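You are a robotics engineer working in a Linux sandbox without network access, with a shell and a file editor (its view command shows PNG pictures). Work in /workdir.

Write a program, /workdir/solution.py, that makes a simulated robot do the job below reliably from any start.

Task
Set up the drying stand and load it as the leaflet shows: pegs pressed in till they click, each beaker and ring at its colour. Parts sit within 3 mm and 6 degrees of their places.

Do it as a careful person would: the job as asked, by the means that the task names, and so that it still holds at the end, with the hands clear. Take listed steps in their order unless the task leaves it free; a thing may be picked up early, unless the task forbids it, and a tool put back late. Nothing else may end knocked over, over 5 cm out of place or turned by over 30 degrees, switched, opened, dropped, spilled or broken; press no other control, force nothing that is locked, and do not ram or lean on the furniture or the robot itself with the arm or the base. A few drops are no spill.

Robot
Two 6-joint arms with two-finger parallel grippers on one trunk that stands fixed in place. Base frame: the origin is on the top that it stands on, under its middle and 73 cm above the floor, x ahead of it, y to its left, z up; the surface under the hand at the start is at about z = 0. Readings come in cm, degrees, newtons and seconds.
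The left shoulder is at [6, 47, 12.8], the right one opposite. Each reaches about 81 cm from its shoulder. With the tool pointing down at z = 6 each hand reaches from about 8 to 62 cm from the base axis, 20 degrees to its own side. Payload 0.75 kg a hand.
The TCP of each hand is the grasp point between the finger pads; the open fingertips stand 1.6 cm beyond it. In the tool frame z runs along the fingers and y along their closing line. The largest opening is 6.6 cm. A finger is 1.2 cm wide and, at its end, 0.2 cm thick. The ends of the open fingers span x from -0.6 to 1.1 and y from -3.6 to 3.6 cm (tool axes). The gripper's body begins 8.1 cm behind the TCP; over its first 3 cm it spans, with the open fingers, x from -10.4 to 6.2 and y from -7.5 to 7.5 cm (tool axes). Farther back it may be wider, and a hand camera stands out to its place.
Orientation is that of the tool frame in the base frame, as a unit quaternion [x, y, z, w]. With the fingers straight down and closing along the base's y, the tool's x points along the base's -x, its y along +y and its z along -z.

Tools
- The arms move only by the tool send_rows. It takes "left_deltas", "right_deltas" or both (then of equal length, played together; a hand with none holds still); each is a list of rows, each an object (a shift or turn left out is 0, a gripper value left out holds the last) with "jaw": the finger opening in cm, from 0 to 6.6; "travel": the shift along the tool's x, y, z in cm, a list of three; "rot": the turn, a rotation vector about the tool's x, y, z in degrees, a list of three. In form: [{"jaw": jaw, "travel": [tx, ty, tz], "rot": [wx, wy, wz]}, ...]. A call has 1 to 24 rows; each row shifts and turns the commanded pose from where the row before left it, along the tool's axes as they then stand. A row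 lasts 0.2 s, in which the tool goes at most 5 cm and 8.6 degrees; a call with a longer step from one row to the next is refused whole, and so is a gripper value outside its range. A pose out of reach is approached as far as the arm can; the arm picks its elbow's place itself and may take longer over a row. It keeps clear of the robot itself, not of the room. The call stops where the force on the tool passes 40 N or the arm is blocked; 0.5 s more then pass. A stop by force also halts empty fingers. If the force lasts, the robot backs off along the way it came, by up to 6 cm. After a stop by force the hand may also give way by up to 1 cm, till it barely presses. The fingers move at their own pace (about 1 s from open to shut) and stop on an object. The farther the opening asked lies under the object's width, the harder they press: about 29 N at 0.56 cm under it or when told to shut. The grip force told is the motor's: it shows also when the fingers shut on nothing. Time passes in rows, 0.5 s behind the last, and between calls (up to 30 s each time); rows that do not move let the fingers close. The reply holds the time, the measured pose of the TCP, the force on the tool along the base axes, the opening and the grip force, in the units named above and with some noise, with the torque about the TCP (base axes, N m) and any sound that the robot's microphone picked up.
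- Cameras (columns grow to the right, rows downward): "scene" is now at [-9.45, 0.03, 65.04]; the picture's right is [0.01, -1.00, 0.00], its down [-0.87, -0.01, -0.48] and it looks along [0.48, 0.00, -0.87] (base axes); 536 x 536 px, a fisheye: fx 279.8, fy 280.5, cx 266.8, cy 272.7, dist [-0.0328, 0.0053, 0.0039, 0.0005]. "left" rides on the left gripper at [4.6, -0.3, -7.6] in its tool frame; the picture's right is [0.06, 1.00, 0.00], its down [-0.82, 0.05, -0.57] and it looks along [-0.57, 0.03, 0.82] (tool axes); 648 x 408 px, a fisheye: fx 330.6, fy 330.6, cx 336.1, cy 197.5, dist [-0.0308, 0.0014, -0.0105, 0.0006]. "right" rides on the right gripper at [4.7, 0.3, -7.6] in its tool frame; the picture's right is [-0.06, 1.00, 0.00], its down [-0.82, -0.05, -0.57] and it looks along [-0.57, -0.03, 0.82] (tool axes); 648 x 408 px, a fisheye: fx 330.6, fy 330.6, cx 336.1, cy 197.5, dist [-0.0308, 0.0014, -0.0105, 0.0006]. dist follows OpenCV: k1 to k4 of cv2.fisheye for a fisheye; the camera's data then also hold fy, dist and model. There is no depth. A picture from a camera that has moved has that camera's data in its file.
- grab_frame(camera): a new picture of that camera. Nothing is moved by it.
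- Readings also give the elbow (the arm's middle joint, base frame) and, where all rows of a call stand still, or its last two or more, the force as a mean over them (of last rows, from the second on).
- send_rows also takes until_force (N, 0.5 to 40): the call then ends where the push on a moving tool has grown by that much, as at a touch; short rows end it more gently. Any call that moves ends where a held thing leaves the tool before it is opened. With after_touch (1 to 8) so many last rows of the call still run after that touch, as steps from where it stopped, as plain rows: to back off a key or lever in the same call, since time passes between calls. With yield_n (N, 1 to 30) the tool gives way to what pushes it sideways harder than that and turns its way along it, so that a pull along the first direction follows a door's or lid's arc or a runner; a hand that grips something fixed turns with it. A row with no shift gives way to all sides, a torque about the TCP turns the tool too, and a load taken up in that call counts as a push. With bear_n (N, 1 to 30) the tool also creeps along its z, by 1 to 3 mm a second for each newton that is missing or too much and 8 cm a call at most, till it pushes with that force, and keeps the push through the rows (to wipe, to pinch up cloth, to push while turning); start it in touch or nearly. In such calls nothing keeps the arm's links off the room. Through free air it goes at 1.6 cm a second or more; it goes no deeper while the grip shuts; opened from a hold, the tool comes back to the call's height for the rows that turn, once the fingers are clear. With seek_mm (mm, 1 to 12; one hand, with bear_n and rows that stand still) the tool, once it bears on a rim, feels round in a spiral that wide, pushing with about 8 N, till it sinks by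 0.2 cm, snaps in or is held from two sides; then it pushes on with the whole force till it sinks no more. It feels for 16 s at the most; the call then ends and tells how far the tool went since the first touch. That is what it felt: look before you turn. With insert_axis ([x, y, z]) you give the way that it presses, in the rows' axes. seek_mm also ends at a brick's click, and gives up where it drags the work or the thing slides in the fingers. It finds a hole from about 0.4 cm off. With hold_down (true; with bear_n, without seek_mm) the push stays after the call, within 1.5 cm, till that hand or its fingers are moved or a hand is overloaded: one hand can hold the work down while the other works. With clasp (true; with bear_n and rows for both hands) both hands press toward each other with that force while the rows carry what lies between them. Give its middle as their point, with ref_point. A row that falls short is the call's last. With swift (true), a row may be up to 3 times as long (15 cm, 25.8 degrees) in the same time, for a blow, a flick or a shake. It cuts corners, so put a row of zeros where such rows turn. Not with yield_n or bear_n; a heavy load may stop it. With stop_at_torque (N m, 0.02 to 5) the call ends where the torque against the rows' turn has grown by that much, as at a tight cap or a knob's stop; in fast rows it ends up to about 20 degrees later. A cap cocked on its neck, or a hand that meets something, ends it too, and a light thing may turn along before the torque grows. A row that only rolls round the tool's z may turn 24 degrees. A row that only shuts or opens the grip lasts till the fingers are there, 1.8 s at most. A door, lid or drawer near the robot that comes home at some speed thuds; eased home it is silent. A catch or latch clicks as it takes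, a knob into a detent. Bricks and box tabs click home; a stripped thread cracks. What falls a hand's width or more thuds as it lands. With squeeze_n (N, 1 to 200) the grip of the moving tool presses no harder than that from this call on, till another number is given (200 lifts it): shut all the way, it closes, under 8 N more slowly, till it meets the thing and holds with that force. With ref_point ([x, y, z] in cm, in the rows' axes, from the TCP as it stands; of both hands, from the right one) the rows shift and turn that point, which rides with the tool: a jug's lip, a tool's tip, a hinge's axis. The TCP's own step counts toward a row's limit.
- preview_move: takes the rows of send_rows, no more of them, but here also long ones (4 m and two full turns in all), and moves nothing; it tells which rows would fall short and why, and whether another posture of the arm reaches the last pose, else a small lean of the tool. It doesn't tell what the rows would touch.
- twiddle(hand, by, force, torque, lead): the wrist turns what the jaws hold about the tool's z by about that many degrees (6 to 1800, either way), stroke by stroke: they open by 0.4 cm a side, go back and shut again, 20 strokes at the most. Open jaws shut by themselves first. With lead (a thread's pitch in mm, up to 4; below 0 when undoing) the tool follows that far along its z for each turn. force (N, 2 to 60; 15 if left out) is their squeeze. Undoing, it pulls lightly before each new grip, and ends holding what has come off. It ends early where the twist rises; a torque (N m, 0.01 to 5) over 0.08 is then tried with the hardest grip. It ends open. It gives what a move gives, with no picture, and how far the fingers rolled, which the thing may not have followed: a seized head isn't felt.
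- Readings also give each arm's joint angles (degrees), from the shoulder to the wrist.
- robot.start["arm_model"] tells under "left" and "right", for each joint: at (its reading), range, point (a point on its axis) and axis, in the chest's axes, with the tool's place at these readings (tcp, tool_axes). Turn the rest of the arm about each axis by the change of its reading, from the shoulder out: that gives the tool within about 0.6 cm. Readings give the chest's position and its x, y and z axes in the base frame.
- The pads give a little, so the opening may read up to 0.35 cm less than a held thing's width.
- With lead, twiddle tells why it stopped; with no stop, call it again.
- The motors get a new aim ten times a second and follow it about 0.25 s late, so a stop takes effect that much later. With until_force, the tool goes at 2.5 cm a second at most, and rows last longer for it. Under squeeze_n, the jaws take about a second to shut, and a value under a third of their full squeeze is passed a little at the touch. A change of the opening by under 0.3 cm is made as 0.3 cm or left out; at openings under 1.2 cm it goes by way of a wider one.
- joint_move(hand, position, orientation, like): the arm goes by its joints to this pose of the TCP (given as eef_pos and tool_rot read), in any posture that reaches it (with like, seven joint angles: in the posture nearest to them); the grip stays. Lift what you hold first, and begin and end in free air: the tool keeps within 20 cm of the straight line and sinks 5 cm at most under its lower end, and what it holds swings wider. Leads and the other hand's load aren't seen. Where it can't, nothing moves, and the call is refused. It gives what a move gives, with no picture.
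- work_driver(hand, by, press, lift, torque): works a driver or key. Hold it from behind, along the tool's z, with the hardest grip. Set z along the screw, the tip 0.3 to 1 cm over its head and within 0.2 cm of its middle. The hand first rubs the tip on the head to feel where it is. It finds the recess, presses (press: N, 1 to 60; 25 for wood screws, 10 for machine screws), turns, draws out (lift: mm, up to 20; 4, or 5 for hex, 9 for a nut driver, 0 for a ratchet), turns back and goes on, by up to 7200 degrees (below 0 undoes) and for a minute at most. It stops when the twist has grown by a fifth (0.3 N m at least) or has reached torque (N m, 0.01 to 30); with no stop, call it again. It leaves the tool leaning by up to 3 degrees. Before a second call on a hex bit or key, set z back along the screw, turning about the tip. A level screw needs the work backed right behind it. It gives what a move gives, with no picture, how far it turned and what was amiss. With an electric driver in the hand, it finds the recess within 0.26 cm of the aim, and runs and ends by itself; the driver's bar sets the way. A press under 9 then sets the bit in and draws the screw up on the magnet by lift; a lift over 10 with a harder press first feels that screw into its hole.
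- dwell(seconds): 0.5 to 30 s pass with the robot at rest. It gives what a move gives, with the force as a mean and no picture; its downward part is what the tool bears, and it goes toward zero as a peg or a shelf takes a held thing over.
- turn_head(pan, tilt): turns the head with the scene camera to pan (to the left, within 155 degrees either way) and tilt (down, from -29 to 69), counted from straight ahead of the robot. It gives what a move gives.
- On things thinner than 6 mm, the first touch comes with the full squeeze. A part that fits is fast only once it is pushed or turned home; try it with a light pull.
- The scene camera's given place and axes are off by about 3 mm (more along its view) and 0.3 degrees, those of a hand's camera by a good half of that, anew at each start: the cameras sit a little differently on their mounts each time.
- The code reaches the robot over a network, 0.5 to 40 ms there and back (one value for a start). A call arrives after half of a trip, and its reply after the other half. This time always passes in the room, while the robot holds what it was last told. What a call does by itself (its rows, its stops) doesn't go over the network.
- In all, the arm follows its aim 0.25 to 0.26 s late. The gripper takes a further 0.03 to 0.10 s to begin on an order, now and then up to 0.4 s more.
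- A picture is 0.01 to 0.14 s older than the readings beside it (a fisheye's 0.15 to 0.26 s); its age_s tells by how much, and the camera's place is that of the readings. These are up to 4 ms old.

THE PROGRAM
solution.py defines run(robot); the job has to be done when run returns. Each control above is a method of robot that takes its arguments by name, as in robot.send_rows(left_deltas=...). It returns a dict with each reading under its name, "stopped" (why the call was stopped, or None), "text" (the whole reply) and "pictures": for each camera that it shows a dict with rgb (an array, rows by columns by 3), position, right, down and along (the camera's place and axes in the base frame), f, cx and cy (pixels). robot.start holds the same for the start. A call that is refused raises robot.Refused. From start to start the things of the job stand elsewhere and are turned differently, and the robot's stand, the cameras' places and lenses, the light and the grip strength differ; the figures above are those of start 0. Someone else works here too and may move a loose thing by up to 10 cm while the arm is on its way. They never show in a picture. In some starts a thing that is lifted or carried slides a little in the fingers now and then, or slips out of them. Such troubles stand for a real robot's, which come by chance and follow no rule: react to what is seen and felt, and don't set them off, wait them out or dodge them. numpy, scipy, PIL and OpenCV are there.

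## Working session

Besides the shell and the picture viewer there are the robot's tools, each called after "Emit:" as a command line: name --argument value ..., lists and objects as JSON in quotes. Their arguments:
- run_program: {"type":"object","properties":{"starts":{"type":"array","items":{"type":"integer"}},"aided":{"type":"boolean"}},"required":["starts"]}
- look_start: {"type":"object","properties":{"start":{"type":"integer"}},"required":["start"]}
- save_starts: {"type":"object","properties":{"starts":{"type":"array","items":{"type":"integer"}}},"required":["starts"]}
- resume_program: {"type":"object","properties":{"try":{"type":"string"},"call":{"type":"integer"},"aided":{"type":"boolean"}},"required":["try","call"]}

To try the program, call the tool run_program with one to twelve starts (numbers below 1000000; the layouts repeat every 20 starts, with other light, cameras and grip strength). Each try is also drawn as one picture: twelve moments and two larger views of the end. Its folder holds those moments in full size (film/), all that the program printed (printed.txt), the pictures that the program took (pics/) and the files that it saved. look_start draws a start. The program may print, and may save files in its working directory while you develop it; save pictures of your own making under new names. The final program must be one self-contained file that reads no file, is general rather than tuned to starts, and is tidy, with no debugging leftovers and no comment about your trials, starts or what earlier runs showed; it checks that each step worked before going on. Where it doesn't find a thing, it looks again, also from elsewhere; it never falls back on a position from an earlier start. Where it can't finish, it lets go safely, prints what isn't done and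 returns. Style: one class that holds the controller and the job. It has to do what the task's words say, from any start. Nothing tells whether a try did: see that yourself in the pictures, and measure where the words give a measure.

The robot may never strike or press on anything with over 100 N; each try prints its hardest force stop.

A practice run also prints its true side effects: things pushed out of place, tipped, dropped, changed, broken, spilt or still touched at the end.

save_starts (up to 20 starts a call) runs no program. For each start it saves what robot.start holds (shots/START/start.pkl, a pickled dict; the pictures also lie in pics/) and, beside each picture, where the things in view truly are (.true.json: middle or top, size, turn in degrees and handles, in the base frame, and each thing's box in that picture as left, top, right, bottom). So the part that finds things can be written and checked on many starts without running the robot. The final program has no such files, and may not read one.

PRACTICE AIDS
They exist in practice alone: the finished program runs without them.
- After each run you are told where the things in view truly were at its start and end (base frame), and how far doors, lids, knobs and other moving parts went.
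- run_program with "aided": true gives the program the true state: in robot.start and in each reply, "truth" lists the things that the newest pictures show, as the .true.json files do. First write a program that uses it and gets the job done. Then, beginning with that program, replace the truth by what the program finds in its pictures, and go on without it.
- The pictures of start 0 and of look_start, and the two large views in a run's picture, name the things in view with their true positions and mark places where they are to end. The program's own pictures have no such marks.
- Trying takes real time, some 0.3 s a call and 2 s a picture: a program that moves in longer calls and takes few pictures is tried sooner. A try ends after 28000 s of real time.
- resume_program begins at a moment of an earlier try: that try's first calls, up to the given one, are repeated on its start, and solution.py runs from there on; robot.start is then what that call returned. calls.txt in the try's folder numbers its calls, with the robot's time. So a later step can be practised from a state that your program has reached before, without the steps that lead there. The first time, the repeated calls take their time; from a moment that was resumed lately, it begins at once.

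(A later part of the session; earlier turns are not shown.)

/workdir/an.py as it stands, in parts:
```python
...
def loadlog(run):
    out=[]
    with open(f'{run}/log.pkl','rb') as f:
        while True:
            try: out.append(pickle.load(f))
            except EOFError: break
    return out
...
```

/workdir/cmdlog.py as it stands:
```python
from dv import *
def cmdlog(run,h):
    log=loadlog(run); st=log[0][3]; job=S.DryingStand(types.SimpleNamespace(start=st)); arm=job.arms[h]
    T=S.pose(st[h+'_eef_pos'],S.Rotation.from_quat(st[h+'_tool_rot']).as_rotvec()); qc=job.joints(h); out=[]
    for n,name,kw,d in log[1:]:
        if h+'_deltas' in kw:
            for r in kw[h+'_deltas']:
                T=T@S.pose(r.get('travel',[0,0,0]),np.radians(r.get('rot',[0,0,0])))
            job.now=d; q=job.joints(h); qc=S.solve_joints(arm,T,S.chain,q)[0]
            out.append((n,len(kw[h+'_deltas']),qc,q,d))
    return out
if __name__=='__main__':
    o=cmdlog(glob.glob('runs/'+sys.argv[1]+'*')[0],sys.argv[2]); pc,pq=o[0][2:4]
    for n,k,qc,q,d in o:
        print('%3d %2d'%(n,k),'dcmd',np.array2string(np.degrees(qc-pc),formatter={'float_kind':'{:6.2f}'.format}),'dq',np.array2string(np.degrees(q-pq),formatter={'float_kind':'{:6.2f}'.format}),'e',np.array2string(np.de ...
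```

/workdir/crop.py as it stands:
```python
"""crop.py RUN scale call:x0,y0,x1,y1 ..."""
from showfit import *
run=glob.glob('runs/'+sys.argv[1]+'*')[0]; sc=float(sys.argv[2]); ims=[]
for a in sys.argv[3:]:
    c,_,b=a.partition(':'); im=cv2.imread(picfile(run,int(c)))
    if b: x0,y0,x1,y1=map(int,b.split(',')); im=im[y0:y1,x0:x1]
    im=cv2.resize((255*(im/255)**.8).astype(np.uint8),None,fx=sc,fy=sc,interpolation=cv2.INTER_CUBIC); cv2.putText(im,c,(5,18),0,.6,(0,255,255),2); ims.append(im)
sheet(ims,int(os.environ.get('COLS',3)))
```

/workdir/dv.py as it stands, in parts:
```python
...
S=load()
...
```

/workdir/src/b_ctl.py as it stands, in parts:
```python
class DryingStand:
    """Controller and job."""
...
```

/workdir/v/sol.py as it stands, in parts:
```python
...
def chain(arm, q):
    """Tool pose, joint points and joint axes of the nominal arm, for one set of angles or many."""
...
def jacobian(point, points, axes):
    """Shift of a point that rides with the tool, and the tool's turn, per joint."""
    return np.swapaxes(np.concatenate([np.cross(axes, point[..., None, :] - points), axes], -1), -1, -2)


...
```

```bash
cd /workdir && grep -v "stops so far" runs/007_start3/printed.txt | sed -n 45,230p | cut -c1-210
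```

```text
[38 right]
peg tray inspect 0.07 8 [ 28.24 -24.89  -0.  ] [1.04 0.21 0.  ]
long peg inspect 0.09 6 [ 32.86 -19.06   2.1 ] [ 0.38 -1.05 -0.  ]
long peg inspect 0.31 20 [ 33.2  -21.87   2.1 ] [ 0.03  2.59 -0.  ]
long peg inspect 0.33 17 [ 33.58 -28.06   2.1 ] [-0.27  2.87  0.  ]
short peg inspect 0.17 8 [ 26.18 -17.39   2.1 ] [-0.34  1.25  0.  ]
short peg inspect 0.16 8 [ 28.52 -27.65   2.1 ] [ 1.32 -2.55 -0.  ]
short peg inspect 0.11 5 [ 27.75 -30.97   2.1 ] [-0.14  0.59  0.  ]
brush inspect 0.00 0 [ 20.24 -25.84   0.7 ] [0. 0. 0.]
   (state 38 )
PICK long peg right 0 0.2
[40 right]
   sight long peg 0.14 10 [-4.09 19.51  0.06]
   settle [-1.14 -3.96 -0.08]
   settle [ 1.75 -0.77  0.58]
   settle [-0.66 -0.6   0.49]
   gripped 0.0 26.3
[47 right]
   hold long peg 0.00 0 [-0.01 -0.01  0.    0.   -0.    0.  ] 0.0
   (state 47 )
[49 right]
   hold long peg 0.00 0 [-0.05 -0.03  0.01 -0.    0.    0.  ] 0.0
   stand 0.94 239 [-0.49 -0.52  0.07 -0.19 -0.22 -0.04]
   settle [-0.68 -0.21  1.66]
   settle [0.38 0.72 2.74]
   settle [2.18 0.54 2.63]
   settle [ 1.04 -0.55  2.99]
   settle [0.98 1.2  2.42]
   settle [0.9  1.46 2.42]
   settle [-0.11 -0.57  1.45]
   over read [-0.47 -1.09 14.7 ] lean [-0.22  0.09] e [-0.2  -0.7  -0.2   0.09 -0.2   0.05] [2.7, 16.4, -2.1] [-0.19, 0.06, -0.05]
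[57 right]
   stand 0.92 209 [-0.34 -0.19 -0.18 -0.14 -0.16  0.01]
   over SEEN 0.00 [-0.1  -1.06 14.83] lean [-0.07 -0.06] slip [ 0.01  0.09  0.01 -0.01  0.   -0.  ]
   settle [-0.11 -0.57 -8.55]
   settle [-1.45 -0.48 -7.86]
   settle [-1.48 -0.01 -5.38]
   settle [-0.02 -0.2  -2.78]
   entered read [-0.51  0.82  4.5 ] lean [-0.24 -0.68] e [ 0.19  0.7  -0.19 -0.   -0.2  -0.15] [-2.5, -14.8, -0.7] [0.26, -0.07, 0.01]
[62 right]
   stand 0.95 217 [-0.07  1.99 -3.57  0.15 -0.14  0.  ]
   entered SEEN 0.00 [-0.37 -1.1   7.87] lean [-0.1  -0.53] slip [ 0. -0.  0.  0.  0.  0.]
   F 3 goal-q [-0.03 -0.73  0.13 -0.01 -0.46  0.  ] trim [0. 0. 0. 0. 0. 0.]
   press read [-0.39  3.35 -1.4 ] lean [-0.15 -1.72] e [-0.04  0.48  0.42 -0.01 -0.48  0.  ] [-0.6, -3.7, 2.6] [0.14, 0.03, -0.02]
   F 6 goal-q [-0.01 -1.03 -0.51 -0.    0.31 -0.  ] trim [-0.02  0.    0.44 -0.01 -0.81  0.  ]
   press read [ -0.65   4.21 -11.87] lean [-0.13 -1.9 ] e [-0.05  0.69  0.5  -0.02 -0.56 -0.  ] [-0.2, 0.8, 4.5] [-0.28, 0.06, 0.02]
[65 right]
   stand 0.91 131 [ 0.09 -0.44  0.01 -0.16 -0.15  0.08]
   press SEEN 0.00 [ -0.66   4.56 -11.91] lean [ 0.02 -2.05] slip [ 0. -0.  0. -0.  0.  0.]
   F 9 goal-q [-0.03 -1.41 -0.75 -0.01  0.47 -0.  ] trim [-0.03  0.    0.08 -0.01 -0.6   0.  ]
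   press read [ -0.55   5.63 -16.51] lean [-0.09 -2.35] e [-0.09  0.82  0.17 -0.03 -0.23 -0.  ] [-0.4, -1.3, 2.7] [0.15, -0.01, 0.01]
   F 12 goal-q [-0.01 -1.77 -0.72 -0.01  0.43 -0.  ] trim [-0.05  0.   -0.45 -0.02 -0.27  0.  ]
   press read [ -0.8    6.4  -19.67] lean [-0.05 -2.73] e [-0.1   0.96 -0.05 -0.04  0.01 -0.  ] [-0.5, -1.9, 2.9] [0.16, 0.0, -0.02]
[68 right]
   stand 0.92 123 [ 0.11 -0.63  0.1  -0.12 -0.12  0.09]
   press SEEN 0.00 [ -0.84   6.95 -19.79] lean [ 0.07 -2.85] slip [ 0.  0.  0. -0.  0.  0.]
   F 15 goal-q [-0.   -2.1  -0.7  -0.    0.41 -0.  ] trim [-0.06  0.   -0.95 -0.02  0.03  0.  ]
   press read [ -0.93   7.06 -22.53] lean [-0.02 -3.05] e [-0.11  1.13 -0.27 -0.04  0.23 -0.  ] [-0.1, -1.3, 1.6] [0.29, 0.0, -0.01]
   F 18 goal-q [-0.   -2.24 -0.51 -0.    0.12 -0.  ] trim [-0.06  0.   -1.44 -0.02  0.32  0.  ]
   press read [ -1.     7.49 -22.71] lean [ 0.   -3.27] e [-0.12  1.5  -0.3  -0.04  0.17 -0.  ] [-2.6, -13.5, 6.5] [0.28, -0.02, 0.0]
[71 right]
   stand 0.93 122 [ 0.14 -0.63  0.37 -0.17 -0.13  0.01]
   press SEEN 0.00 [ -1.13   8.12 -23.07] lean [ 0.13 -3.44] slip [ 0.  0.  0.  0. -0. -0.]
   F 21 goal-q [ 0.   -2.39 -0.24  0.   -0.15 -0.  ] trim [-0.06  0.   -1.8  -0.02  0.4   0.  ]
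   press read [ -1.07   7.47 -22.69] lean [ 0.02 -3.42] e [-0.12  1.86 -0.12 -0.04 -0.07 -0.  ] [-1.6, -12.5, 11.3] [0.28, 0.1, -0.03]
   F 24 goal-q [ 0.   -2.7   0.32  0.   -0.77 -0.  ] trim [-0.06  0.   -1.97 -0.02  0.3   0.  ]
   press read [ -1.06   7.71 -22.65] lean [ 0.05 -3.79] e [-0.13  2.05  0.55 -0.04 -0.86 -0.  ] [-1.9, -12.8, 14.2] [0.23, 0.2, 0.02]
[74 right]
   stand 0.93 123 [ 0.12 -0.41  0.34 -0.15 -0.11  0.04]
   press SEEN 0.00 [ -1.18   8.11 -22.98] lean [ 0.17 -3.95] slip [ 0.03  0.01 -0.    0.   -0.    0.  ]
   F 27 goal-q [ 0.   -2.64  0.22  0.   -0.66 -0.  ] trim [-0.06  0.   -1.74 -0.02 -0.24  0.  ]
   press read [ -1.06   7.67 -22.66] lean [ 0.05 -3.72] e [-0.14  2.61  0.93 -0.05 -1.37 -0.  ] [-2.8, -11.2, 23.0] [0.13, 0.28, -0.04]
   F 30 goal-q [-0.03 -2.59  0.13  0.09 -0.57 -0.  ] trim [-0.06  0.   -1.59 -0.02 -0.7   0.  ]
   press read [ -1.13   7.64 -22.59] lean [ 0.13 -3.66] e [-0.18  3.17  1.27  0.04 -1.78 -0.  ] [-3.7, -15.4, 30.9] [0.03, 0.35, -0.06]
[77 right]
   stand 0.92 121 [-0.   -0.4   0.29 -0.16 -0.12  0.04]
   press SEEN 0.00 [ -1.1    8.02 -22.87] lean [ 0.25 -3.82] slip [ 0.  0.  0. -0.  0. -0.]
   F 33 goal-q [-0.03 -2.57  0.1   0.09 -0.56 -0.  ] trim [-0.08  0.   -1.5   0.05 -1.1   0.  ]
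   press read [ -1.15   7.74 -22.59] lean [ 0.13 -3.67] e [-0.21  3.7   1.61  0.11 -2.22 -0.  ] [-2.6, -7.7, 37.3] [-0.51, 0.3, -0.1]
   F 36 goal-q [-0.08 -2.41 -0.17 -0.09 -0.17  0.1 ] trim [-0.1   0.   -1.43  0.11 -1.49  0.  ]
   press read [  0.05   7.34 -22.56] lean [-0.07 -3.4 ] e [0. 0. 0. 0. 0. 0.] [-1.4, -2.6, 0.0] [0.16, -0.01, 0.0]
[80 right]
   stand 0.91 118 [-0.05 -0.71  0.31 -0.13 -0.1   0.04]
   press SEEN 0.00 [  0.13   8.02 -22.86] lean [ 0.03 -3.54] slip [ 0. -0.  0. -0.  0. -0.]
   eased read [ -0.05   7.31 -22.56] lean [-0.07 -3.4 ] e [ 0.01 -0.    0.    0.    0.   -0.  ] [-1.2, -2.9, -0.3] [0.16, -0.05, 0.04]
[82 right]
   stand 0.92 119 [ 0.14 -0.74  0.31 -0.14 -0.11  0.04]
   eased SEEN 0.00 [ -0.16   8.02 -22.87] lean [ 0.04 -3.54] slip [ 0. -0.  0.  0. -0. -0.]
[86 right]
   stand 0.94 129 [-0.79 -1.15  1.44 -0.16  0.02 -0.23]
   sight long peg 0.01 1 [-3.23 -3.18 -0.14]
   PLACED [ 0.65  1.3  -1.32]
   (state 86 )
PICK long peg right 0 0.2
[88 right]
   sight long peg 0.17 16 [-5.26 18.88 -0.92]
   settle [-0.88 -0.41 -1.21]
   gripped 0.0 25.9
[92 right]
   hold long peg 0.15 13 [ 0.03 -0.51 -0.02  0.03  0.05 -0.  ] 0.0
   (state 92 )
[94 right]
   hold long peg 0.00 0 [0. 0. 0. 0. 0. 0.] 0.0
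   stand 0.91 159 [ 0.35 -0.07  0.26 -0.15 -0.08 -0.01]
   settle [-3.05  0.32  1.06]
   settle [-0.85  3.57  5.09]
   settle [0.32 1.73 4.09]
   settle [0.29 0.33 2.33]
   settle [0.44 0.02 1.13]
   over read [ 0.75  0.12 15.  ] lean [-0.05  0.09] e [ 0.18 -0.7  -0.23  0.09 -0.18 -0.12] [4.6, 13.0, -2.4] [-0.12, 0.12, -0.05]
[100 right]
   stand 0.91 127 [ 0.28  0.13  0.23 -0.15 -0.11 -0.03]
   over SEEN 0.00 [ 0.52 -0.11 14.9 ] lean [ 0.07 -0.06] slip [-0.  0.  0.  0.  0. -0.]
   settle [ 0.44  0.02 -8.87]
   settle [-0.67 -1.34 -7.21]
   settle [-0.04  0.67 -4.06]
   settle [-0.13  0.54 -0.4 ]
   entered read [0.07 0.3  6.54] lean [ 0.03 -0.56] e [-0.18  0.7   0.06  0.2  -0.2  -0.25] [-5.5, -14.3, -1.5] [0.26, -0.08, 0.03]
[104 right]
   stand 0.91 134 [ 0.29  0.15  0.32 -0.14 -0.13 -0.02]
   entered SEEN 0.00 [-0.17  0.08  6.35] lean [ 0.16 -0.7 ] slip [-0.  0. -0.  0.  0.  0.]
   F 3 goal-q [ 0.02 -0.21 -0.11  0.    0.25  0.  ] trim [0. 0. 0. 0. 0. 0.]
   press read [-0.1   0.17  4.05] lean [ 0.03 -0.63] e [ 0.01  1.    0.19  0.    0.24 -0.  ] [-0.7, -1.0, 3.4] [0.0, -0.12, 0.01]
   F 6 goal-q [ 0.02 -0.89 -0.32  0.07  0.06 -0.  ] trim [ 0.01  0.    0.12  0.   -0.1   0.  ]
   press read [-0.13  3.4  -5.65] lean [ 0.04 -1.71] e [ 0.    0.83  0.38  0.06 -0.06 -0.  ] [-1.8, -7.1, 0.7] [0.3, 0.04, 0.02]
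[107 right]
   stand 0.85 82 [ 0.31 -0.11  0.28 -0.07 -0.15 -0.06]
   press SEEN 0.00 [-0.44  3.45 -5.81] lean [ 0.18 -1.78] slip [ 0.  0.  0. -0. -0. -0.]
   F 9 goal-q [ 0.01 -1.43 -0.49  0.07  0.39 -0.  ] trim [ 0.02  0.    0.2   0.05 -0.5   0.  ]
   press read [  0.04   4.12 -15.39] lean [ 0.01 -2.09] e [-0.01  0.8   0.57  0.11 -0.18 -0.  ] [-0.3, -2.1, 2.9] [-0.29, -0.04, -0.03]
   F 12 goal-q [ 0.02 -2.01 -0.59  0.07  0.34 -0.  ] trim [ 0.02  0.   -0.15  0.1  -0.23  0.  ]
   press read [  0.     6.08 -21.1 ] lean [-0.02 -2.81] e [ 0.    0.72  0.4   0.15 -0.   -0.  ] [-2.6, -7.9, 1.4] [0.28, -0.07, 0.01]
[110 right]
   stand 0.77 61 [ 0.38 -0.37  0.23 -0.1  -0.12 -0.1 ]
   press SEEN 0.01 [ -0.07   5.46 -21.16] lean [ 0.13 -2.99] slip [-0.89  0.48  0.09 -0.04 -0.07  0.  ]
   F 15 goal-q [ 0.02 -2.08 -0.75  0.07  0.26 -0.  ] trim [ 0.04  0.   -0.55  0.15  0.    0.  ]
   press read [  0.13   7.43 -22.46] lean [-0.04 -3.11] e [ 0.01  1.15  0.09  0.2   0.1  -0.  ] [-1.1, -2.0, 3.4] [-0.15, -0.01, 0.04]
   F 18 goal-q [ 0.02 -2.46 -0.55  0.07  0.14 -0.  ] trim [ 0.05  0.   -1.08  0.19  0.19  0.  ]
   press read [  0.14   7.72 -24.92] lean [-0.05 -3.42] e [ 0.01  1.27  0.03  0.25  0.1  -0.  ] [-5.1, -14.5, 5.1] [0.25, -0.11, 0.02]
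[113 right]
   stand 0.78 56 [ 0.5  -0.18  0.48 -0.11 -0.15 -0.11]
   press SEEN 0.00 [ -0.46   7.86 -25.26] lean [ 0.11 -3.52] slip [ 0. -0.  0.  0.  0.  0.]
   F 21 goal-q [ 0.01 -2.67 -0.17  0.07 -0.27 -0.  ] trim [ 0.07  0.   -1.47  0.24  0.28  0.  ]
   press read [  0.2    7.78 -24.89] lean [-0.07 -3.65] e [ 0.01  1.56  0.29  0.29 -0.27 -0.  ] [-5.4, -13.6, 8.9] [0.22, 0.08, -0.05]
   F 24 goal-q [ 0.14 -2.67 -0.17 -0.22 -0.27  0.2 ] trim [ 0.08  0.   -1.59  0.29  0.09  0.  ]
   press read [  0.29   7.79 -24.9 ] lean [-0.36 -3.64] e [ 0.13  2.06  0.44  0.04 -0.52  0.2 ] [-3.1, -11.5, 13.8] [-0.08, 0.05, -0.02]
[116 right]
   stand 0.79 56 [ 0.33 -0.46  0.34 -0.1  -0.13 -0.12]
   press SEEN 0.00 [ -0.15   8.2  -25.11] lean [-0.21 -3.74] slip [-0.  0.  0. -0. -0.  0.]
   F 27 goal-q [ 0.14 -2.71 -0.1  -0.22 -0.38  0.2 ] trim [ 0.17  0.   -1.71  0.14 -0.1   0.  ]
   press read [  0.27   7.93 -24.89] lean [-0.36 -3.72] e [ 0.22  2.52  0.67 -0.14 -0.86  0.2 ] [-3.8, -8.6, 20.4] [0.13, 0.22, -0.02]
   F 30 goal-q [ 0.06 -2.71 -0.09 -0.02 -0.37  0.1 ] trim [ 0.27  0.   -1.78 -0.02 -0.36  0.  ]
   press read [  0.14   7.88 -24.85] lean [-0.15 -3.71] e [ 0.22  3.03  0.88 -0.1  -1.17  0.1 ] [-6.9, -19.8, 23.0] [0.13, 0.28, -0.01]
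[119 right]
   stand 0.77 58 [ 0.53 -0.22  0.22 -0.11 -0.15 -0.14]
   press SEEN 0.00 [ -0.5    8.05 -24.92] lean [ 0.   -3.83] slip [ 0. -0. -0.  0.  0.  0.]
   F 33 goal-q [ 0.06 -2.71 -0.09 -0.02 -0.37  0.1 ] trim [ 0.31  0.   -1.84 -0.03 -0.62  0.  ]
   press read [  0.14   7.88 -24.85] lean [-0.15 -3.71] e [ 0.25  3.53  1.09 -0.09 -1.48  0.1 ] [-3.7, -9.0, 35.1] [-0.27, 0.47, -0.06]
   F 36 goal-q [ 0.06 -2.7  -0.09 -0.02 -0.38  0.1 ] trim [ 0.35  0.   -1.91 -0.04 -0.88  0.  ]
   press read [  0.14   7.87 -24.75] lean [-0.15 -3.71] e [ 0.28  4.05  1.3  -0.11 -1.79  0.1 ] [-4.5, -12.4, 37.0] [-0.58, 0.53, -0.16]
[122 right]
   stand 0.76 57 [ 0.47 -0.11  0.21 -0.1  -0.16 -0.14]
   press SEEN 0.00 [ -0.5    8.08 -24.82] lean [ 0.01 -3.8 ] slip [ 0.14 -0.08 -0.01  0.01  0.01  0.  ]
   eased read [  1.97   7.25 -24.78] lean [-0.05 -3.59] e [0. 0. 0. 0. 0. 0.] [0.7, 5.7, 1.3] [-0.23, 0.12, 0.01]
[124 right]
   stand 0.67 50 [ 0.6  -0.3   0.25 -0.11 -0.13 -0.1 ]
   eased SEEN 0.00 [  1.27   7.53 -24.9 ] lean [ 0.09 -3.7 ] slip [ 0.03 -0.   -0.01  0.   -0.    0.  ]
[128 right]
   stand 0.98 100 [ 0.1   0.3   0.14 -0.22 -0.07 -0.06]
   sight long peg 0.06 6 [-7.02 -1.46 -0.05]
   PLACED [-0.11 -0.4   0.02]
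   (state 128 )
PICK long peg right 0 0.2
[130 right]
   sight long peg 0.21 16 [-5.62 20.95 -0.26]
   settle [-0.42 -0.24 -2.33]
   settle [ 0.28 -0.17 -0.75]
   gripped 0.0 25.6
[135 right]
   hold long peg 0.16 12 [-0.17  1.77  0.27 -0.23  0.03  0.  ] 0.0
   (state 135 )
[137 right]
   hold long peg 0.00 0 [-0.02  0.   -0.   -0.   -0.   -0.  ] 0.0
   stand 0.96 133 [ 0.3   0.08  0.3  -0.04 -0.08 -0.02]
   settle [-1.63  0.11  1.94]
   settle [0.46 2.16 4.79]
```

View /workdir/runs/007_start3/film.png

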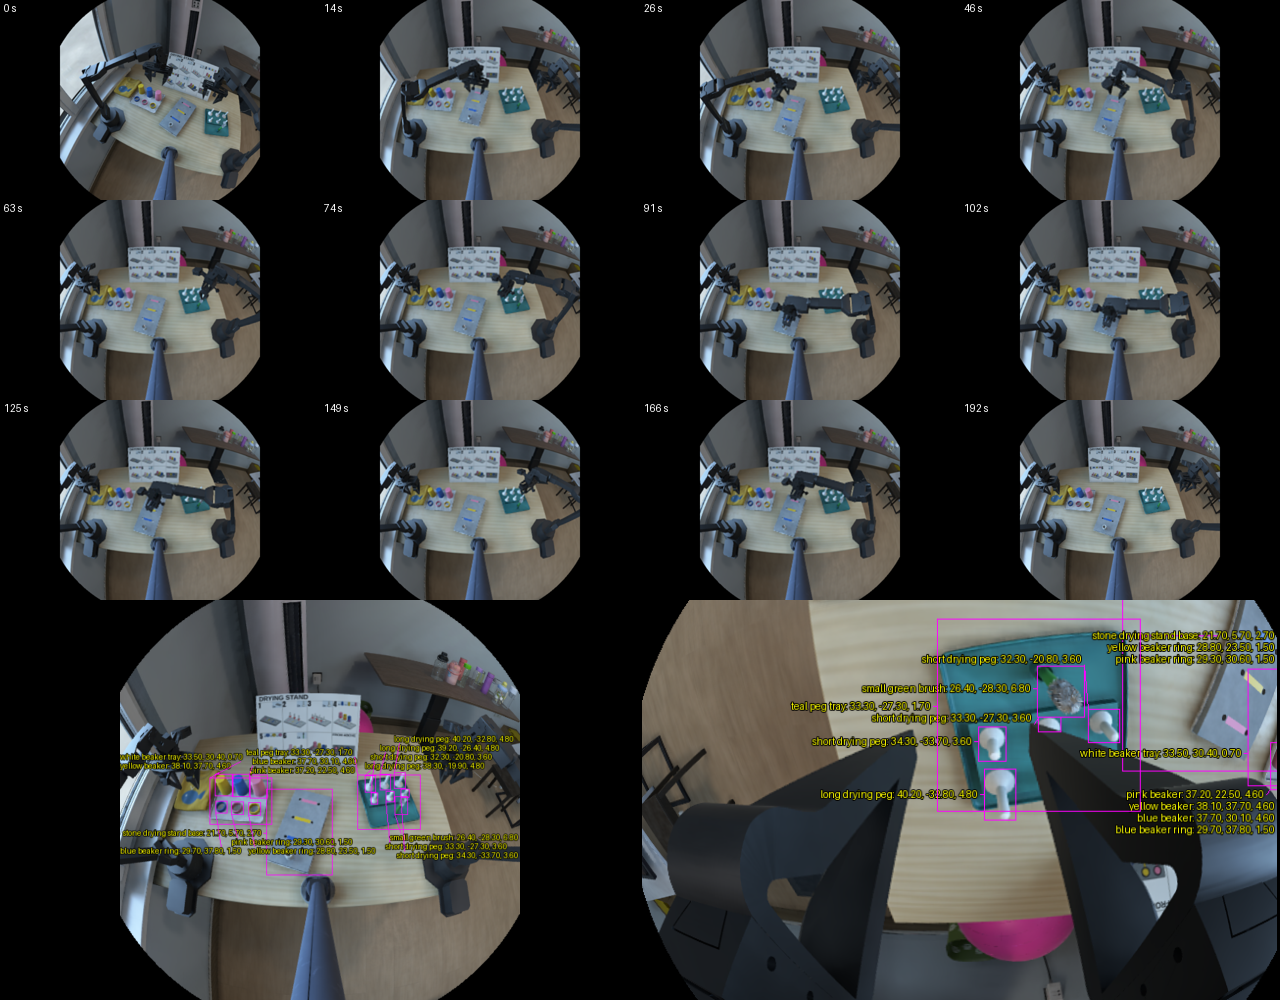

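```bash
cd /workdir && grep -v "stops so far" runs/007_start3/printed.txt | sed -n 1,45p | cut -c1-230; head -24 runs/007_start3/calls.txt | cut -c1-150; COLS=3 python3 crop.py 007 0.65 5 7 9 11 13 15
```

```text
[2 scene]
stand 0.9139072847682119 138 [28.9   3.46 -0.  ] 164.3691162124247
peg tray 0.8846153846153846 46 [ 33.52 -26.85  -0.  ] -81.62217056038894
pink beaker 0.9130434782608695 21 [37.03 23.06  0.7 ]
yellow beaker 0.7391304347826086 17 [38.6  38.93  0.7 ]
blue beaker 1.0 22 [37.47 30.69  0.7 ]
pink ring 0.8333333333333334 20 [29.12 31.19  0.7 ]
yellow ring 0.88 22 [28.79 24.04  0.7 ]
blue ring 0.8695652173913043 20 [29.6  38.43  0.7 ]
tray 0.7567567567567568 28 [33.77 31.46  0.  ] -93.38080527427292
[5 left]
left calib 0.9405204460966543 253 [-0.71 14.12  0.73  1.02  0.49 -1.85]
[7 left]
left calib 0.8842975206611571 214 [-2.37  1.08  1.79  0.21 -0.23  0.05]
[9 left]
left calib 0.9634146341463414 237 [-0.06 -0.61  0.37  0.44  0.21 -0.08]
[11 left]
left calib 0.9649122807017544 165 [76.56 -8.07  0.48 -0.21 -0.24 -0.59]
[13 left]
left calib 0.9529914529914529 223 [76.78 -5.7   1.54 -0.12  0.07 -0.88]
[15 left]
left calib 0.9259259259259259 250 [72.94 -8.22  2.36  0.56  0.63 -0.33]
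[17 left]
left calib 0.7745454545454545 213 [65.12 -5.89  3.39  3.76  0.33 -0.42]
[19 left]
left calib 0.8534201954397395 262 [ 7.05 -3.07 -0.62  0.25 -1.11 -0.11]
[202.39 138.96 147.35 138.81  12.6    6.62  13.51  80.06] [-1.4   1.11 -1.23  0.2   0.88 -0.24  0.   -0.85 -0.08 -0.14  0.    0.    3.76 -2.92 -2.02  1.89  0.94  0.29  1.63 -1.49  0.63  0.34  0.14  0.  ]
[22 right]
right calib 0.9534883720930233 246 [26.12 11.69 -4.45  0.96  5.75  1.74]
[24 right]
right calib 0.9146757679180887 268 [ 0.14  2.8  -0.84 -0.35 -0.37  0.11]
[26 right]
right calib 0.9471544715447154 233 [-0.46 -1.56  0.5  -1.49  0.03 -0.26]
[28 right]
right calib 0.948051948051948 219 [-1.88 -0.17 -0.06 -0.19  0.82 -0.25]
[30 right]
right calib 0.9534883720930233 205 [-0.36 -1.59  1.11  0.15  0.61 -0.56]
[32 right]
right calib 0.9625 231 [ 1.2   0.64  0.45  0.2   0.06 -0.14]
[34 right]
right calib 0.9319148936170213 219 [ 0.43  0.47  0.56 -0.25 -0.12  0.26]
[36 right]
right calib 0.939799331103679 281 [ 0.06  0.6   0.11  0.05 -0.07 -0.01]
[203.77 144.37 151.69 137.29  12.34   5.17  10.96  77.35   1.55   1.29   1.06   1.24   1.05   1.04   1.57   1.11] [-1.04 -0.31 -0.02  1.25  0.09  0.58  0.    0.36  0.38 -0.54 -0.06 -0.   -0.19 -0.66  0.23  0.28  0.05  0.1   1.8  -
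[38 right]
1 1.3 s turn_head
2 1.3 s grab_frame
3 8.0 s send_rows
4 11.0 s send_rows
5 11.0 s grab_frame
6 13.8 s send_rows
7 13.8 s grab_frame
8 16.8 s send_rows
9 16.8 s grab_frame
10 20.0 s send_rows
11 20.0 s grab_frame
12 23.4 s send_rows
13 23.4 s grab_frame
14 26.3 s send_rows
15 26.3 s grab_frame
16 29.4 s send_rows
17 29.4 s grab_frame
18 32.6 s send_rows
19 32.6 s grab_frame
20 36.6 s send_rows
21 40.2 s send_rows
22 40.2 s grab_frame
23 43.0 s send_rows
24 43.0 s grab_frame
```

View /workdir/v/a.png

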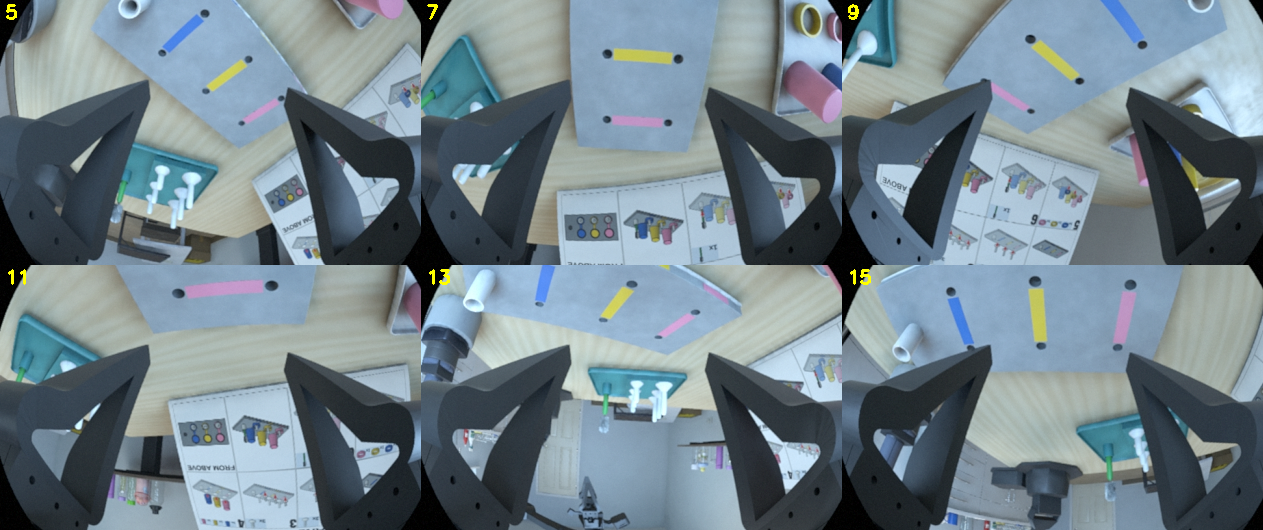

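```bash
cd /workdir && sed -n 48,82p runs/007_start3/calls.txt | tr '\n' ';'; echo; cat > t28.py <<'E'
from cmdlog import *
run='runs/007_start3'; o=cmdlog(run,'right'); job=S.DryingStand(types.SimpleNamespace(start=loadlog(run)[0][3])); arm=job.arms['right']
prev=None
for n,k,qc,q,d in o:
    if 48<=n<=78 or 101<=n<=121:
        T,P,A=S.chain(arm,q); J=S.jacobian(T[:3,3],P,A); J[:3]/=100
        tau=-J.T@np.r_[d['right_ft_force'],d['right_moment']]
        e=np.degrees(qc-q)
        if prev is None or n==101: e0=e*0
        print(n,k,'q',np.degrees(q),'e',e,'tau',tau, 't',d['time'])
        prev=1
E
python3 t28.py
```

```text
48 78.1 s send_rows;49 78.1 s grab_frame;50 79.1 s send_rows;51 80.0 s send_rows;52 81.0 s send_rows;53 81.9 s send_rows;54 82.8 s send_rows;55 83.7 s send_rows;56 84.6 s send_rows;57 84.7 s grab_frame;58 85.6 s send_rows;59 86.5 s send_rows;60 87.5 s send_rows;61 88.5 s send_rows;62 88.5 s grab_frame;63 89.7 s send_rows;64 90.8 s send_rows;65 90.8 s grab_frame;66 92.0 s send_rows;67 93.1 s send_rows;68 93.1 s grab_frame;69 94.3 s send_rows;70 95.5 s send_rows;71 95.5 s grab_frame;72 96.6 s send_rows;73 97.8 s send_rows;74 97.8 s grab_frame;75 99.0 s send_rows;76 100.1 s send_rows;77 100.1 s grab_frame;78 101.3 s send_rows;79 102.1 s send_rows;80 102.1 s grab_frame;81 103.1 s send_rows;82 103.1 s grab_frame;
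48 11 q [81.04 39.59 58.41 -5.99 83.31  3.6 ] e [-0.09 -0.35  0.38  0.71 -0.01  0.08] tau [ 0.5  -1.25 -4.11  0.09 -2.99  0.02] t 78.1
50 2 q [80.5  39.57 60.4  -5.3  81.22  3.2 ] e [-0.11 -1.43  1.2   0.81 -0.62 -0.45] tau [-0.4   1.47  3.74  0.1   2.5   0.01] t 79.1
51 2 q [80.6  39.54 60.66 -5.3  81.18  3.  ] e [ 0.22 -1.5   0.94  0.8  -0.09 -0.25] tau [0.02 1.18 3.94 0.23 3.01 0.01] t 80.0
52 2 q [80.79 39.55 60.63 -5.3  81.26  3.  ] e [ 0.02 -1.65  0.97  0.81 -0.63 -0.25] tau [-0.16 -2.13 -1.44 -0.25 -0.07 -0.01] t 81.0
53 2 q [80.6  39.58 60.63 -5.1  80.94  2.8 ] e [-0.15 -1.82  0.96  0.61 -0.41 -0.05] tau [-0.4   0.52  4.36  0.14  3.54  0.02] t 81.9
54 2 q [80.6  39.29 61.05 -5.2  80.95  3.  ] e [-0.24 -1.69  0.54  0.71  0.09 -0.25] tau [-0.32  0.02  4.18 -0.06  3.87  0.01] t 82.8
55 2 q [80.59 39.3  61.03 -5.2  81.03  3.  ] e [-0.28 -1.83  0.56  0.71 -0.54 -0.25] tau [-0.45 -1.82 -0.07 -0.3   0.79 -0.01] t 83.7
56 2 q [80.52 39.21 61.   -5.19 80.6   2.9 ] e [-0.26 -1.87  0.59  0.7  -0.32 -0.15] tau [-0.27 -0.36  3.38 -0.03  3.12 -0.03] t 84.6
58 2 q [80.33 39.16 61.2  -5.09 80.32  2.6 ] e [-0.05  0.01  0.43  0.6  -0.16  0.16] tau [-0.14  1.61  1.06  0.07 -0.05  0.02] t 85.6
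59 2 q [80.32 39.42 61.24 -5.09 80.28  2.7 ] e [ 0.28  0.18  0.4   0.6  -0.17  0.05] tau [ 0.17  1.61  0.77  0.18 -0.22  0.02] t 86.5
60 2 q [80.48 39.44 61.7  -5.11 79.73  2.9 ] e [ 0.23  0.44 -0.05  0.62  0.3  -0.15] tau [ 0.55  1.27  1.08  0.29  0.15 -0.01] t 87.5
61 2 q [80.49 39.96 61.65 -5.1  79.96  3.  ] e [ 0.22  0.06  0.01  0.61  0.03 -0.25] tau [ 0.24 -1.11 -3.83 -0.04 -2.73 -0.02] t 88.5
63 3 q [80.52 40.69 61.52 -5.09 80.42  3.  ] e [-0.   -0.16  0.64  0.6  -0.25 -0.09] tau [ 0.09  1.22 -0.11 -0.02 -0.64 -0.03] t 89.7
64 3 q [80.5  41.2  62.65 -5.1  78.95  3.  ] e [-0.    0.03  0.75  0.6  -0.36 -0.1 ] tau [-0.21  2.14  1.19  0.01 -0.17  0.05] t 90.8
66 3 q [80.52 41.58 62.89 -5.09 78.79  3.  ] e [-0.03  0.16  0.44  0.58 -0.02 -0.1 ] tau [-0.08  1.44  0.54 -0.01 -0.15 -0.  ] t 92.0
67 3 q [80.5  41.95 62.86 -5.1  78.83  3.  ] e [-0.04  0.29  0.22  0.58  0.21 -0.1 ] tau [-0.04  1.49  0.42 -0.03 -0.27 -0.03] t 93.1
69 3 q [80.49 42.28 62.84 -5.1  78.85  3.  ] e [-0.05  0.46  0.01  0.58  0.43 -0.1 ] tau [ 0.09  1.    0.37 -0.01  0.   -0.03] t 94.3
70 3 q [80.49 42.41 62.65 -5.1  79.14  3.  ] e [-0.05  0.83 -0.01  0.57  0.36 -0.1 ] tau [ 0.07  2.37 -1.73 -0.04 -2.55 -0.02] t 95.5
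72 3 q [80.49 42.56 62.38 -5.11 79.4   3.  ] e [-0.05  1.18  0.19  0.58  0.11 -0.1 ] tau [ 0.5   4.96 -0.1   0.08 -2.42 -0.04] t 96.6
73 3 q [80.49 42.87 61.82 -5.1  80.03  3.  ] e [-0.06  1.36  0.87  0.58 -0.69 -0.1 ] tau [ 0.33  6.38  0.54  0.01 -2.61  0.02] t 97.8
75 3 q [80.49 42.81 61.92 -5.1  79.91  3.  ] e [-0.06  1.92  1.26  0.58 -1.2  -0.1 ] tau [-0.23 10.99  3.23 -0.14 -2.57 -0.02] t 99.0
76 3 q [80.52 42.76 62.01 -5.19 79.83  3.  ] e [-0.09  2.47  1.62  0.67 -1.63 -0.1 ] tau [-0.24 14.6   4.11 -0.11 -3.66 -0.03] t 100.1
78 3 q [80.52 42.74 62.04 -5.19 79.82  3.  ] e [-0.11  2.99  1.97  0.74 -2.07 -0.11] tau [-0.43 18.15  7.48  0.12 -2.74 -0.03] t 101.3
101 2 q [72.18 37.68 63.53 -5.01 78.04  4.6 ] e [-0.34  3.97  2.45  0.13 -2.41  0.14] tau [ 0.04  0.55 -0.28 -0.09 -0.48 -0.04] t 124.4
102 2 q [72.17 38.02 63.53 -5.01 78.37  4.7 ] e [-0.33  4.03  2.43  0.14 -2.25  0.04] tau [ 0.54  0.11 -1.4   0.14 -1.17  0.  ] t 125.3
103 2 q [72.16 38.6  63.22 -5.01 78.47  4.8 ] e [-0.32  3.68  2.72  0.14 -2.93 -0.06] tau [-0.22 -1.48 -4.15 -0.24 -2.78  0.01] t 126.2
105 3 q [72.15 38.81 63.32 -5.02 78.22  4.8 ] e [-0.13  4.02  2.78 -0.05 -2.47  0.2 ] tau [-0.18  1.75  0.73  0.1  -0.2   0.01] t 127.5
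106 3 q [72.15 39.61 63.82 -5.08 78.01  4.8 ] e [-0.14  3.93  2.85  0.01 -2.72  0.19] tau [ 0.35  0.09 -1.49 -0.05 -1.19 -0.  ] t 128.6
108 3 q [72.15 40.34 64.43 -5.08 77.05  4.8 ] e [-0.15  3.98  2.9   0.05 -2.79  0.18] tau [ 0.25  1.08 -0.02  0.22 -0.71 -0.01] t 129.8
109 3 q [72.14 40.93 64.52 -5.09 77.1   4.8 ] e [-0.14  3.93  2.7   0.09 -2.6   0.18] tau [ 0.11  0.26 -1.64 -0.04 -1.38 -0.01] t 130.9
111 3 q [72.14 40.99 64.68 -5.08 77.18  4.8 ] e [-0.14  4.38  2.35  0.14 -2.48  0.18] tau [-0.23  1.42  0.18  0.03 -0.62  0.05] t 132.1
112 3 q [72.14 41.38 64.49 -5.09 77.3   4.8 ] e [-0.13  4.51  2.27  0.19 -2.47  0.17] tau [ 0.03  1.47 -2.62 -0.03 -2.85 -0.01] t 133.2
114 3 q [72.15 41.59 64.11 -5.08 77.71  4.8 ] e [-0.13  4.83  2.48  0.23 -2.82  0.17] tau [-0.2   3.44 -1.43 -0.26 -2.83 -0.06] t 134.4
115 3 q [72.02 41.59 64.11 -4.79 77.71  4.6 ] e [-0.01  5.37  2.57 -0.01 -3.04  0.37] tau [ 0.53  5.97  0.41  0.25 -2.63 -0.01] t 135.6
117 3 q [72.02 41.63 64.04 -4.79 77.82  4.6 ] e [ 0.08  5.87  2.73 -0.2  -3.36  0.37] tau [-0.33  9.79  3.09 -0.15 -2.05 -0.01] t 136.8
118 3 q [72.1  41.63 64.03 -5.   77.81  4.7 ] e [ 0.08  6.41  2.87 -0.15 -3.64  0.27] tau [ 0.12 10.03  0.55 -0.11 -4.41  0.  ] t 137.9
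120 3 q [72.1  41.63 64.03 -5.   77.81  4.7 ] e [ 0.11  6.95  3.02 -0.14 -3.92  0.27] tau [-0.17 16.96  6.61  0.02 -2.75 -0.  ] t 139.1
121 3 q [72.1  41.62 64.03 -5.   77.82  4.7 ] e [ 0.15  7.51  3.16 -0.16 -4.2   0.27] tau [ 0.14 17.31  5.86  0.1  -3.79 -0.08] t 140.2
```

```bash
cd /workdir && cat > t29.py <<'E'
from dv import *
run=glob.glob('runs/'+sys.argv[1]+'*')[0]; last={}
for n,name,kw,d in loadlog(run):
    if name!='grab_frame' and 'left_eef_pos' in d: pos=(d['left_eef_pos'],d['right_eef_pos'],d['time'])
    for t in d.get('truth') or []:
        if sys.argv[2] in t['name']:
            m=np.array(t.get('middle',t.get('top')))
            if t['name'] not in last or np.linalg.norm(m-last[t['name']][0])>0.3: print(n,t['name'],m,pos,'last seen',last.get(t['name'],(0,0))[1])
            last[t['name']]=(m,n)
E
python3 t29.py 006 'pink beaker ring'; python3 t29.py 007 'stand'; grep -n "PICK\|^\[2[0-9][0-9] " runs/006_start3/printed.txt | grep -A1 PICK | head -40
```

```text
0 pink beaker ring None ([29.31, 19.78, 26.71], [33.49, -11.02, 21.68], 0.0) last seen 0
0 stone drying stand base None ([29.31, 19.78, 26.71], [33.49, -11.02, 21.68], 0.0) last seen 0
54:PICK long peg right 10 0.2
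86:PICK long peg right 10 0.2
120:PICK long peg right 10 0.2
149:PICK short peg right 10 0.6
180:PICK short peg right 10 1.1
212:PICK short peg right 20 1.4
249:PICK pink beaker left 20 1.1
282:PICK blue beaker left 10 0.2
293:[200 left]
--
320:PICK yellow beaker left 10 0.1
321:[220 left]
--
357:PICK pink ring left 10 0.3
358:[247 left]
--
388:PICK yellow ring left 10 0.1
389:[269 left]
--
426:PICK blue ring left 10 0.4
427:[296 left]
--
461:PICK brush right 45 3.5Traceback (most recent call last):
  File "/workdir/t29.py", line 8, in <module>
    if t['name'] not in last or np.linalg.norm(m-last[t['name']][0])>0.3: print(n,t['name'],m,pos,'last seen',last.get(t['name'],(0,0))[1])
                                               ~^~~~~~~~~~~~~~~~~~~
TypeError: unsupported operand type(s) for -: 'NoneType' and 'NoneType'
Traceback (most recent call last):
  File "/workdir/t29.py", line 8, in <module>
    if t['name'] not in last or np.linalg.norm(m-last[t['name']][0])>0.3: print(n,t['name'],m,pos,'last seen',last.get(t['name'],(0,0))[1])
                                               ~^~~~~~~~~~~~~~~~~~~
TypeError: unsupported operand type(s) for -: 'NoneType' and 'NoneType'
```

```bash
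cd /workdir && python3 - <<'E'
from dv import *
print(loadlog('runs/006_start3')[0][3]['truth'][:2])
E
sed -i "s/t.get('middle',t.get('top'))/[v for k,v in t.items() if k.startswith(('middle','top'))][0]/" t29.py; python3 t29.py 006 'pink beaker ring'; python3 t29.py 007 'stand'
```

```text
[{'name': 'stone drying stand base', 'centre': [28.9, 2.8, 2.7], 'size': [29.4, 14.4, 5.4], 'yaw': 164.0, 'tilt': 0, 'foot_top_z': [0.0, 5.4]}, {'name': 'pink beaker', 'centre': [37.2, 22.5, 4.6], 'size': [5.2, 5.2, 7.8], 'yaw': -94.0, 'tilt': 0, 'foot_top_z': [0.7, 8.5]}]Traceback (most recent call last):
  File "/workdir/t29.py", line 7, in <module>
    m=np.array([v for k,v in t.items() if k.startswith(('middle','top'))][0])
               ~~~~~~~~~~~~~~~~~~~~~~~~~~~~~~~~~~~~~~~~~~~~~~~~~~~~~~~~~~^^^
IndexError: list index out of range
Traceback (most recent call last):
  File "/workdir/t29.py", line 7, in <module>
    m=np.array([v for k,v in t.items() if k.startswith(('middle','top'))][0])
               ~~~~~~~~~~~~~~~~~~~~~~~~~~~~~~~~~~~~~~~~~~~~~~~~~~~~~~~~~~^^^
IndexError: list index out of range
```

```bash
cd /workdir && sed -i "s/\[v for k,v in t.items() if k.startswith(('middle','top'))\]\[0\]/t['centre']/" t29.py; python3 t29.py 006 'pink beaker ring'; python3 t29.py 007 'stand'; SC=1 COLS=3 python3 showfit.py 006 $(grep -o "^\[\(29[0-9]\|3[0-2][0-9]\) left" runs/006_start3/printed.txt | tr -d '[' | cut -d' ' -f1 | tr '\n' ' ')
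```

```text
0 pink beaker ring [29.3 30.6  1.5] ([29.31, 19.78, 26.71], [33.49, -11.02, 21.68], 0.0) last seen 0
246 pink beaker ring [35.2 28.3  1.5] ([29.3, 30.12, 5.92], [24.39, -36.89, 27.42], 339.8) last seen 245
0 stone drying stand base [28.9  2.8  2.7] ([29.31, 19.78, 26.71], [33.49, -11.02, 21.68], 0.0) last seen 0
6 drying stand leaflet [61.   4.3 13.3] ([30.33, 1.9, 14.88], [23.85, -36.23, 26.91], 13.8) last seen 0
10 stone drying stand base [21.7  5.7  2.7] ([29.41, 3.67, 10.86], [23.85, -36.23, 26.91], 20.0) last seen 9
```

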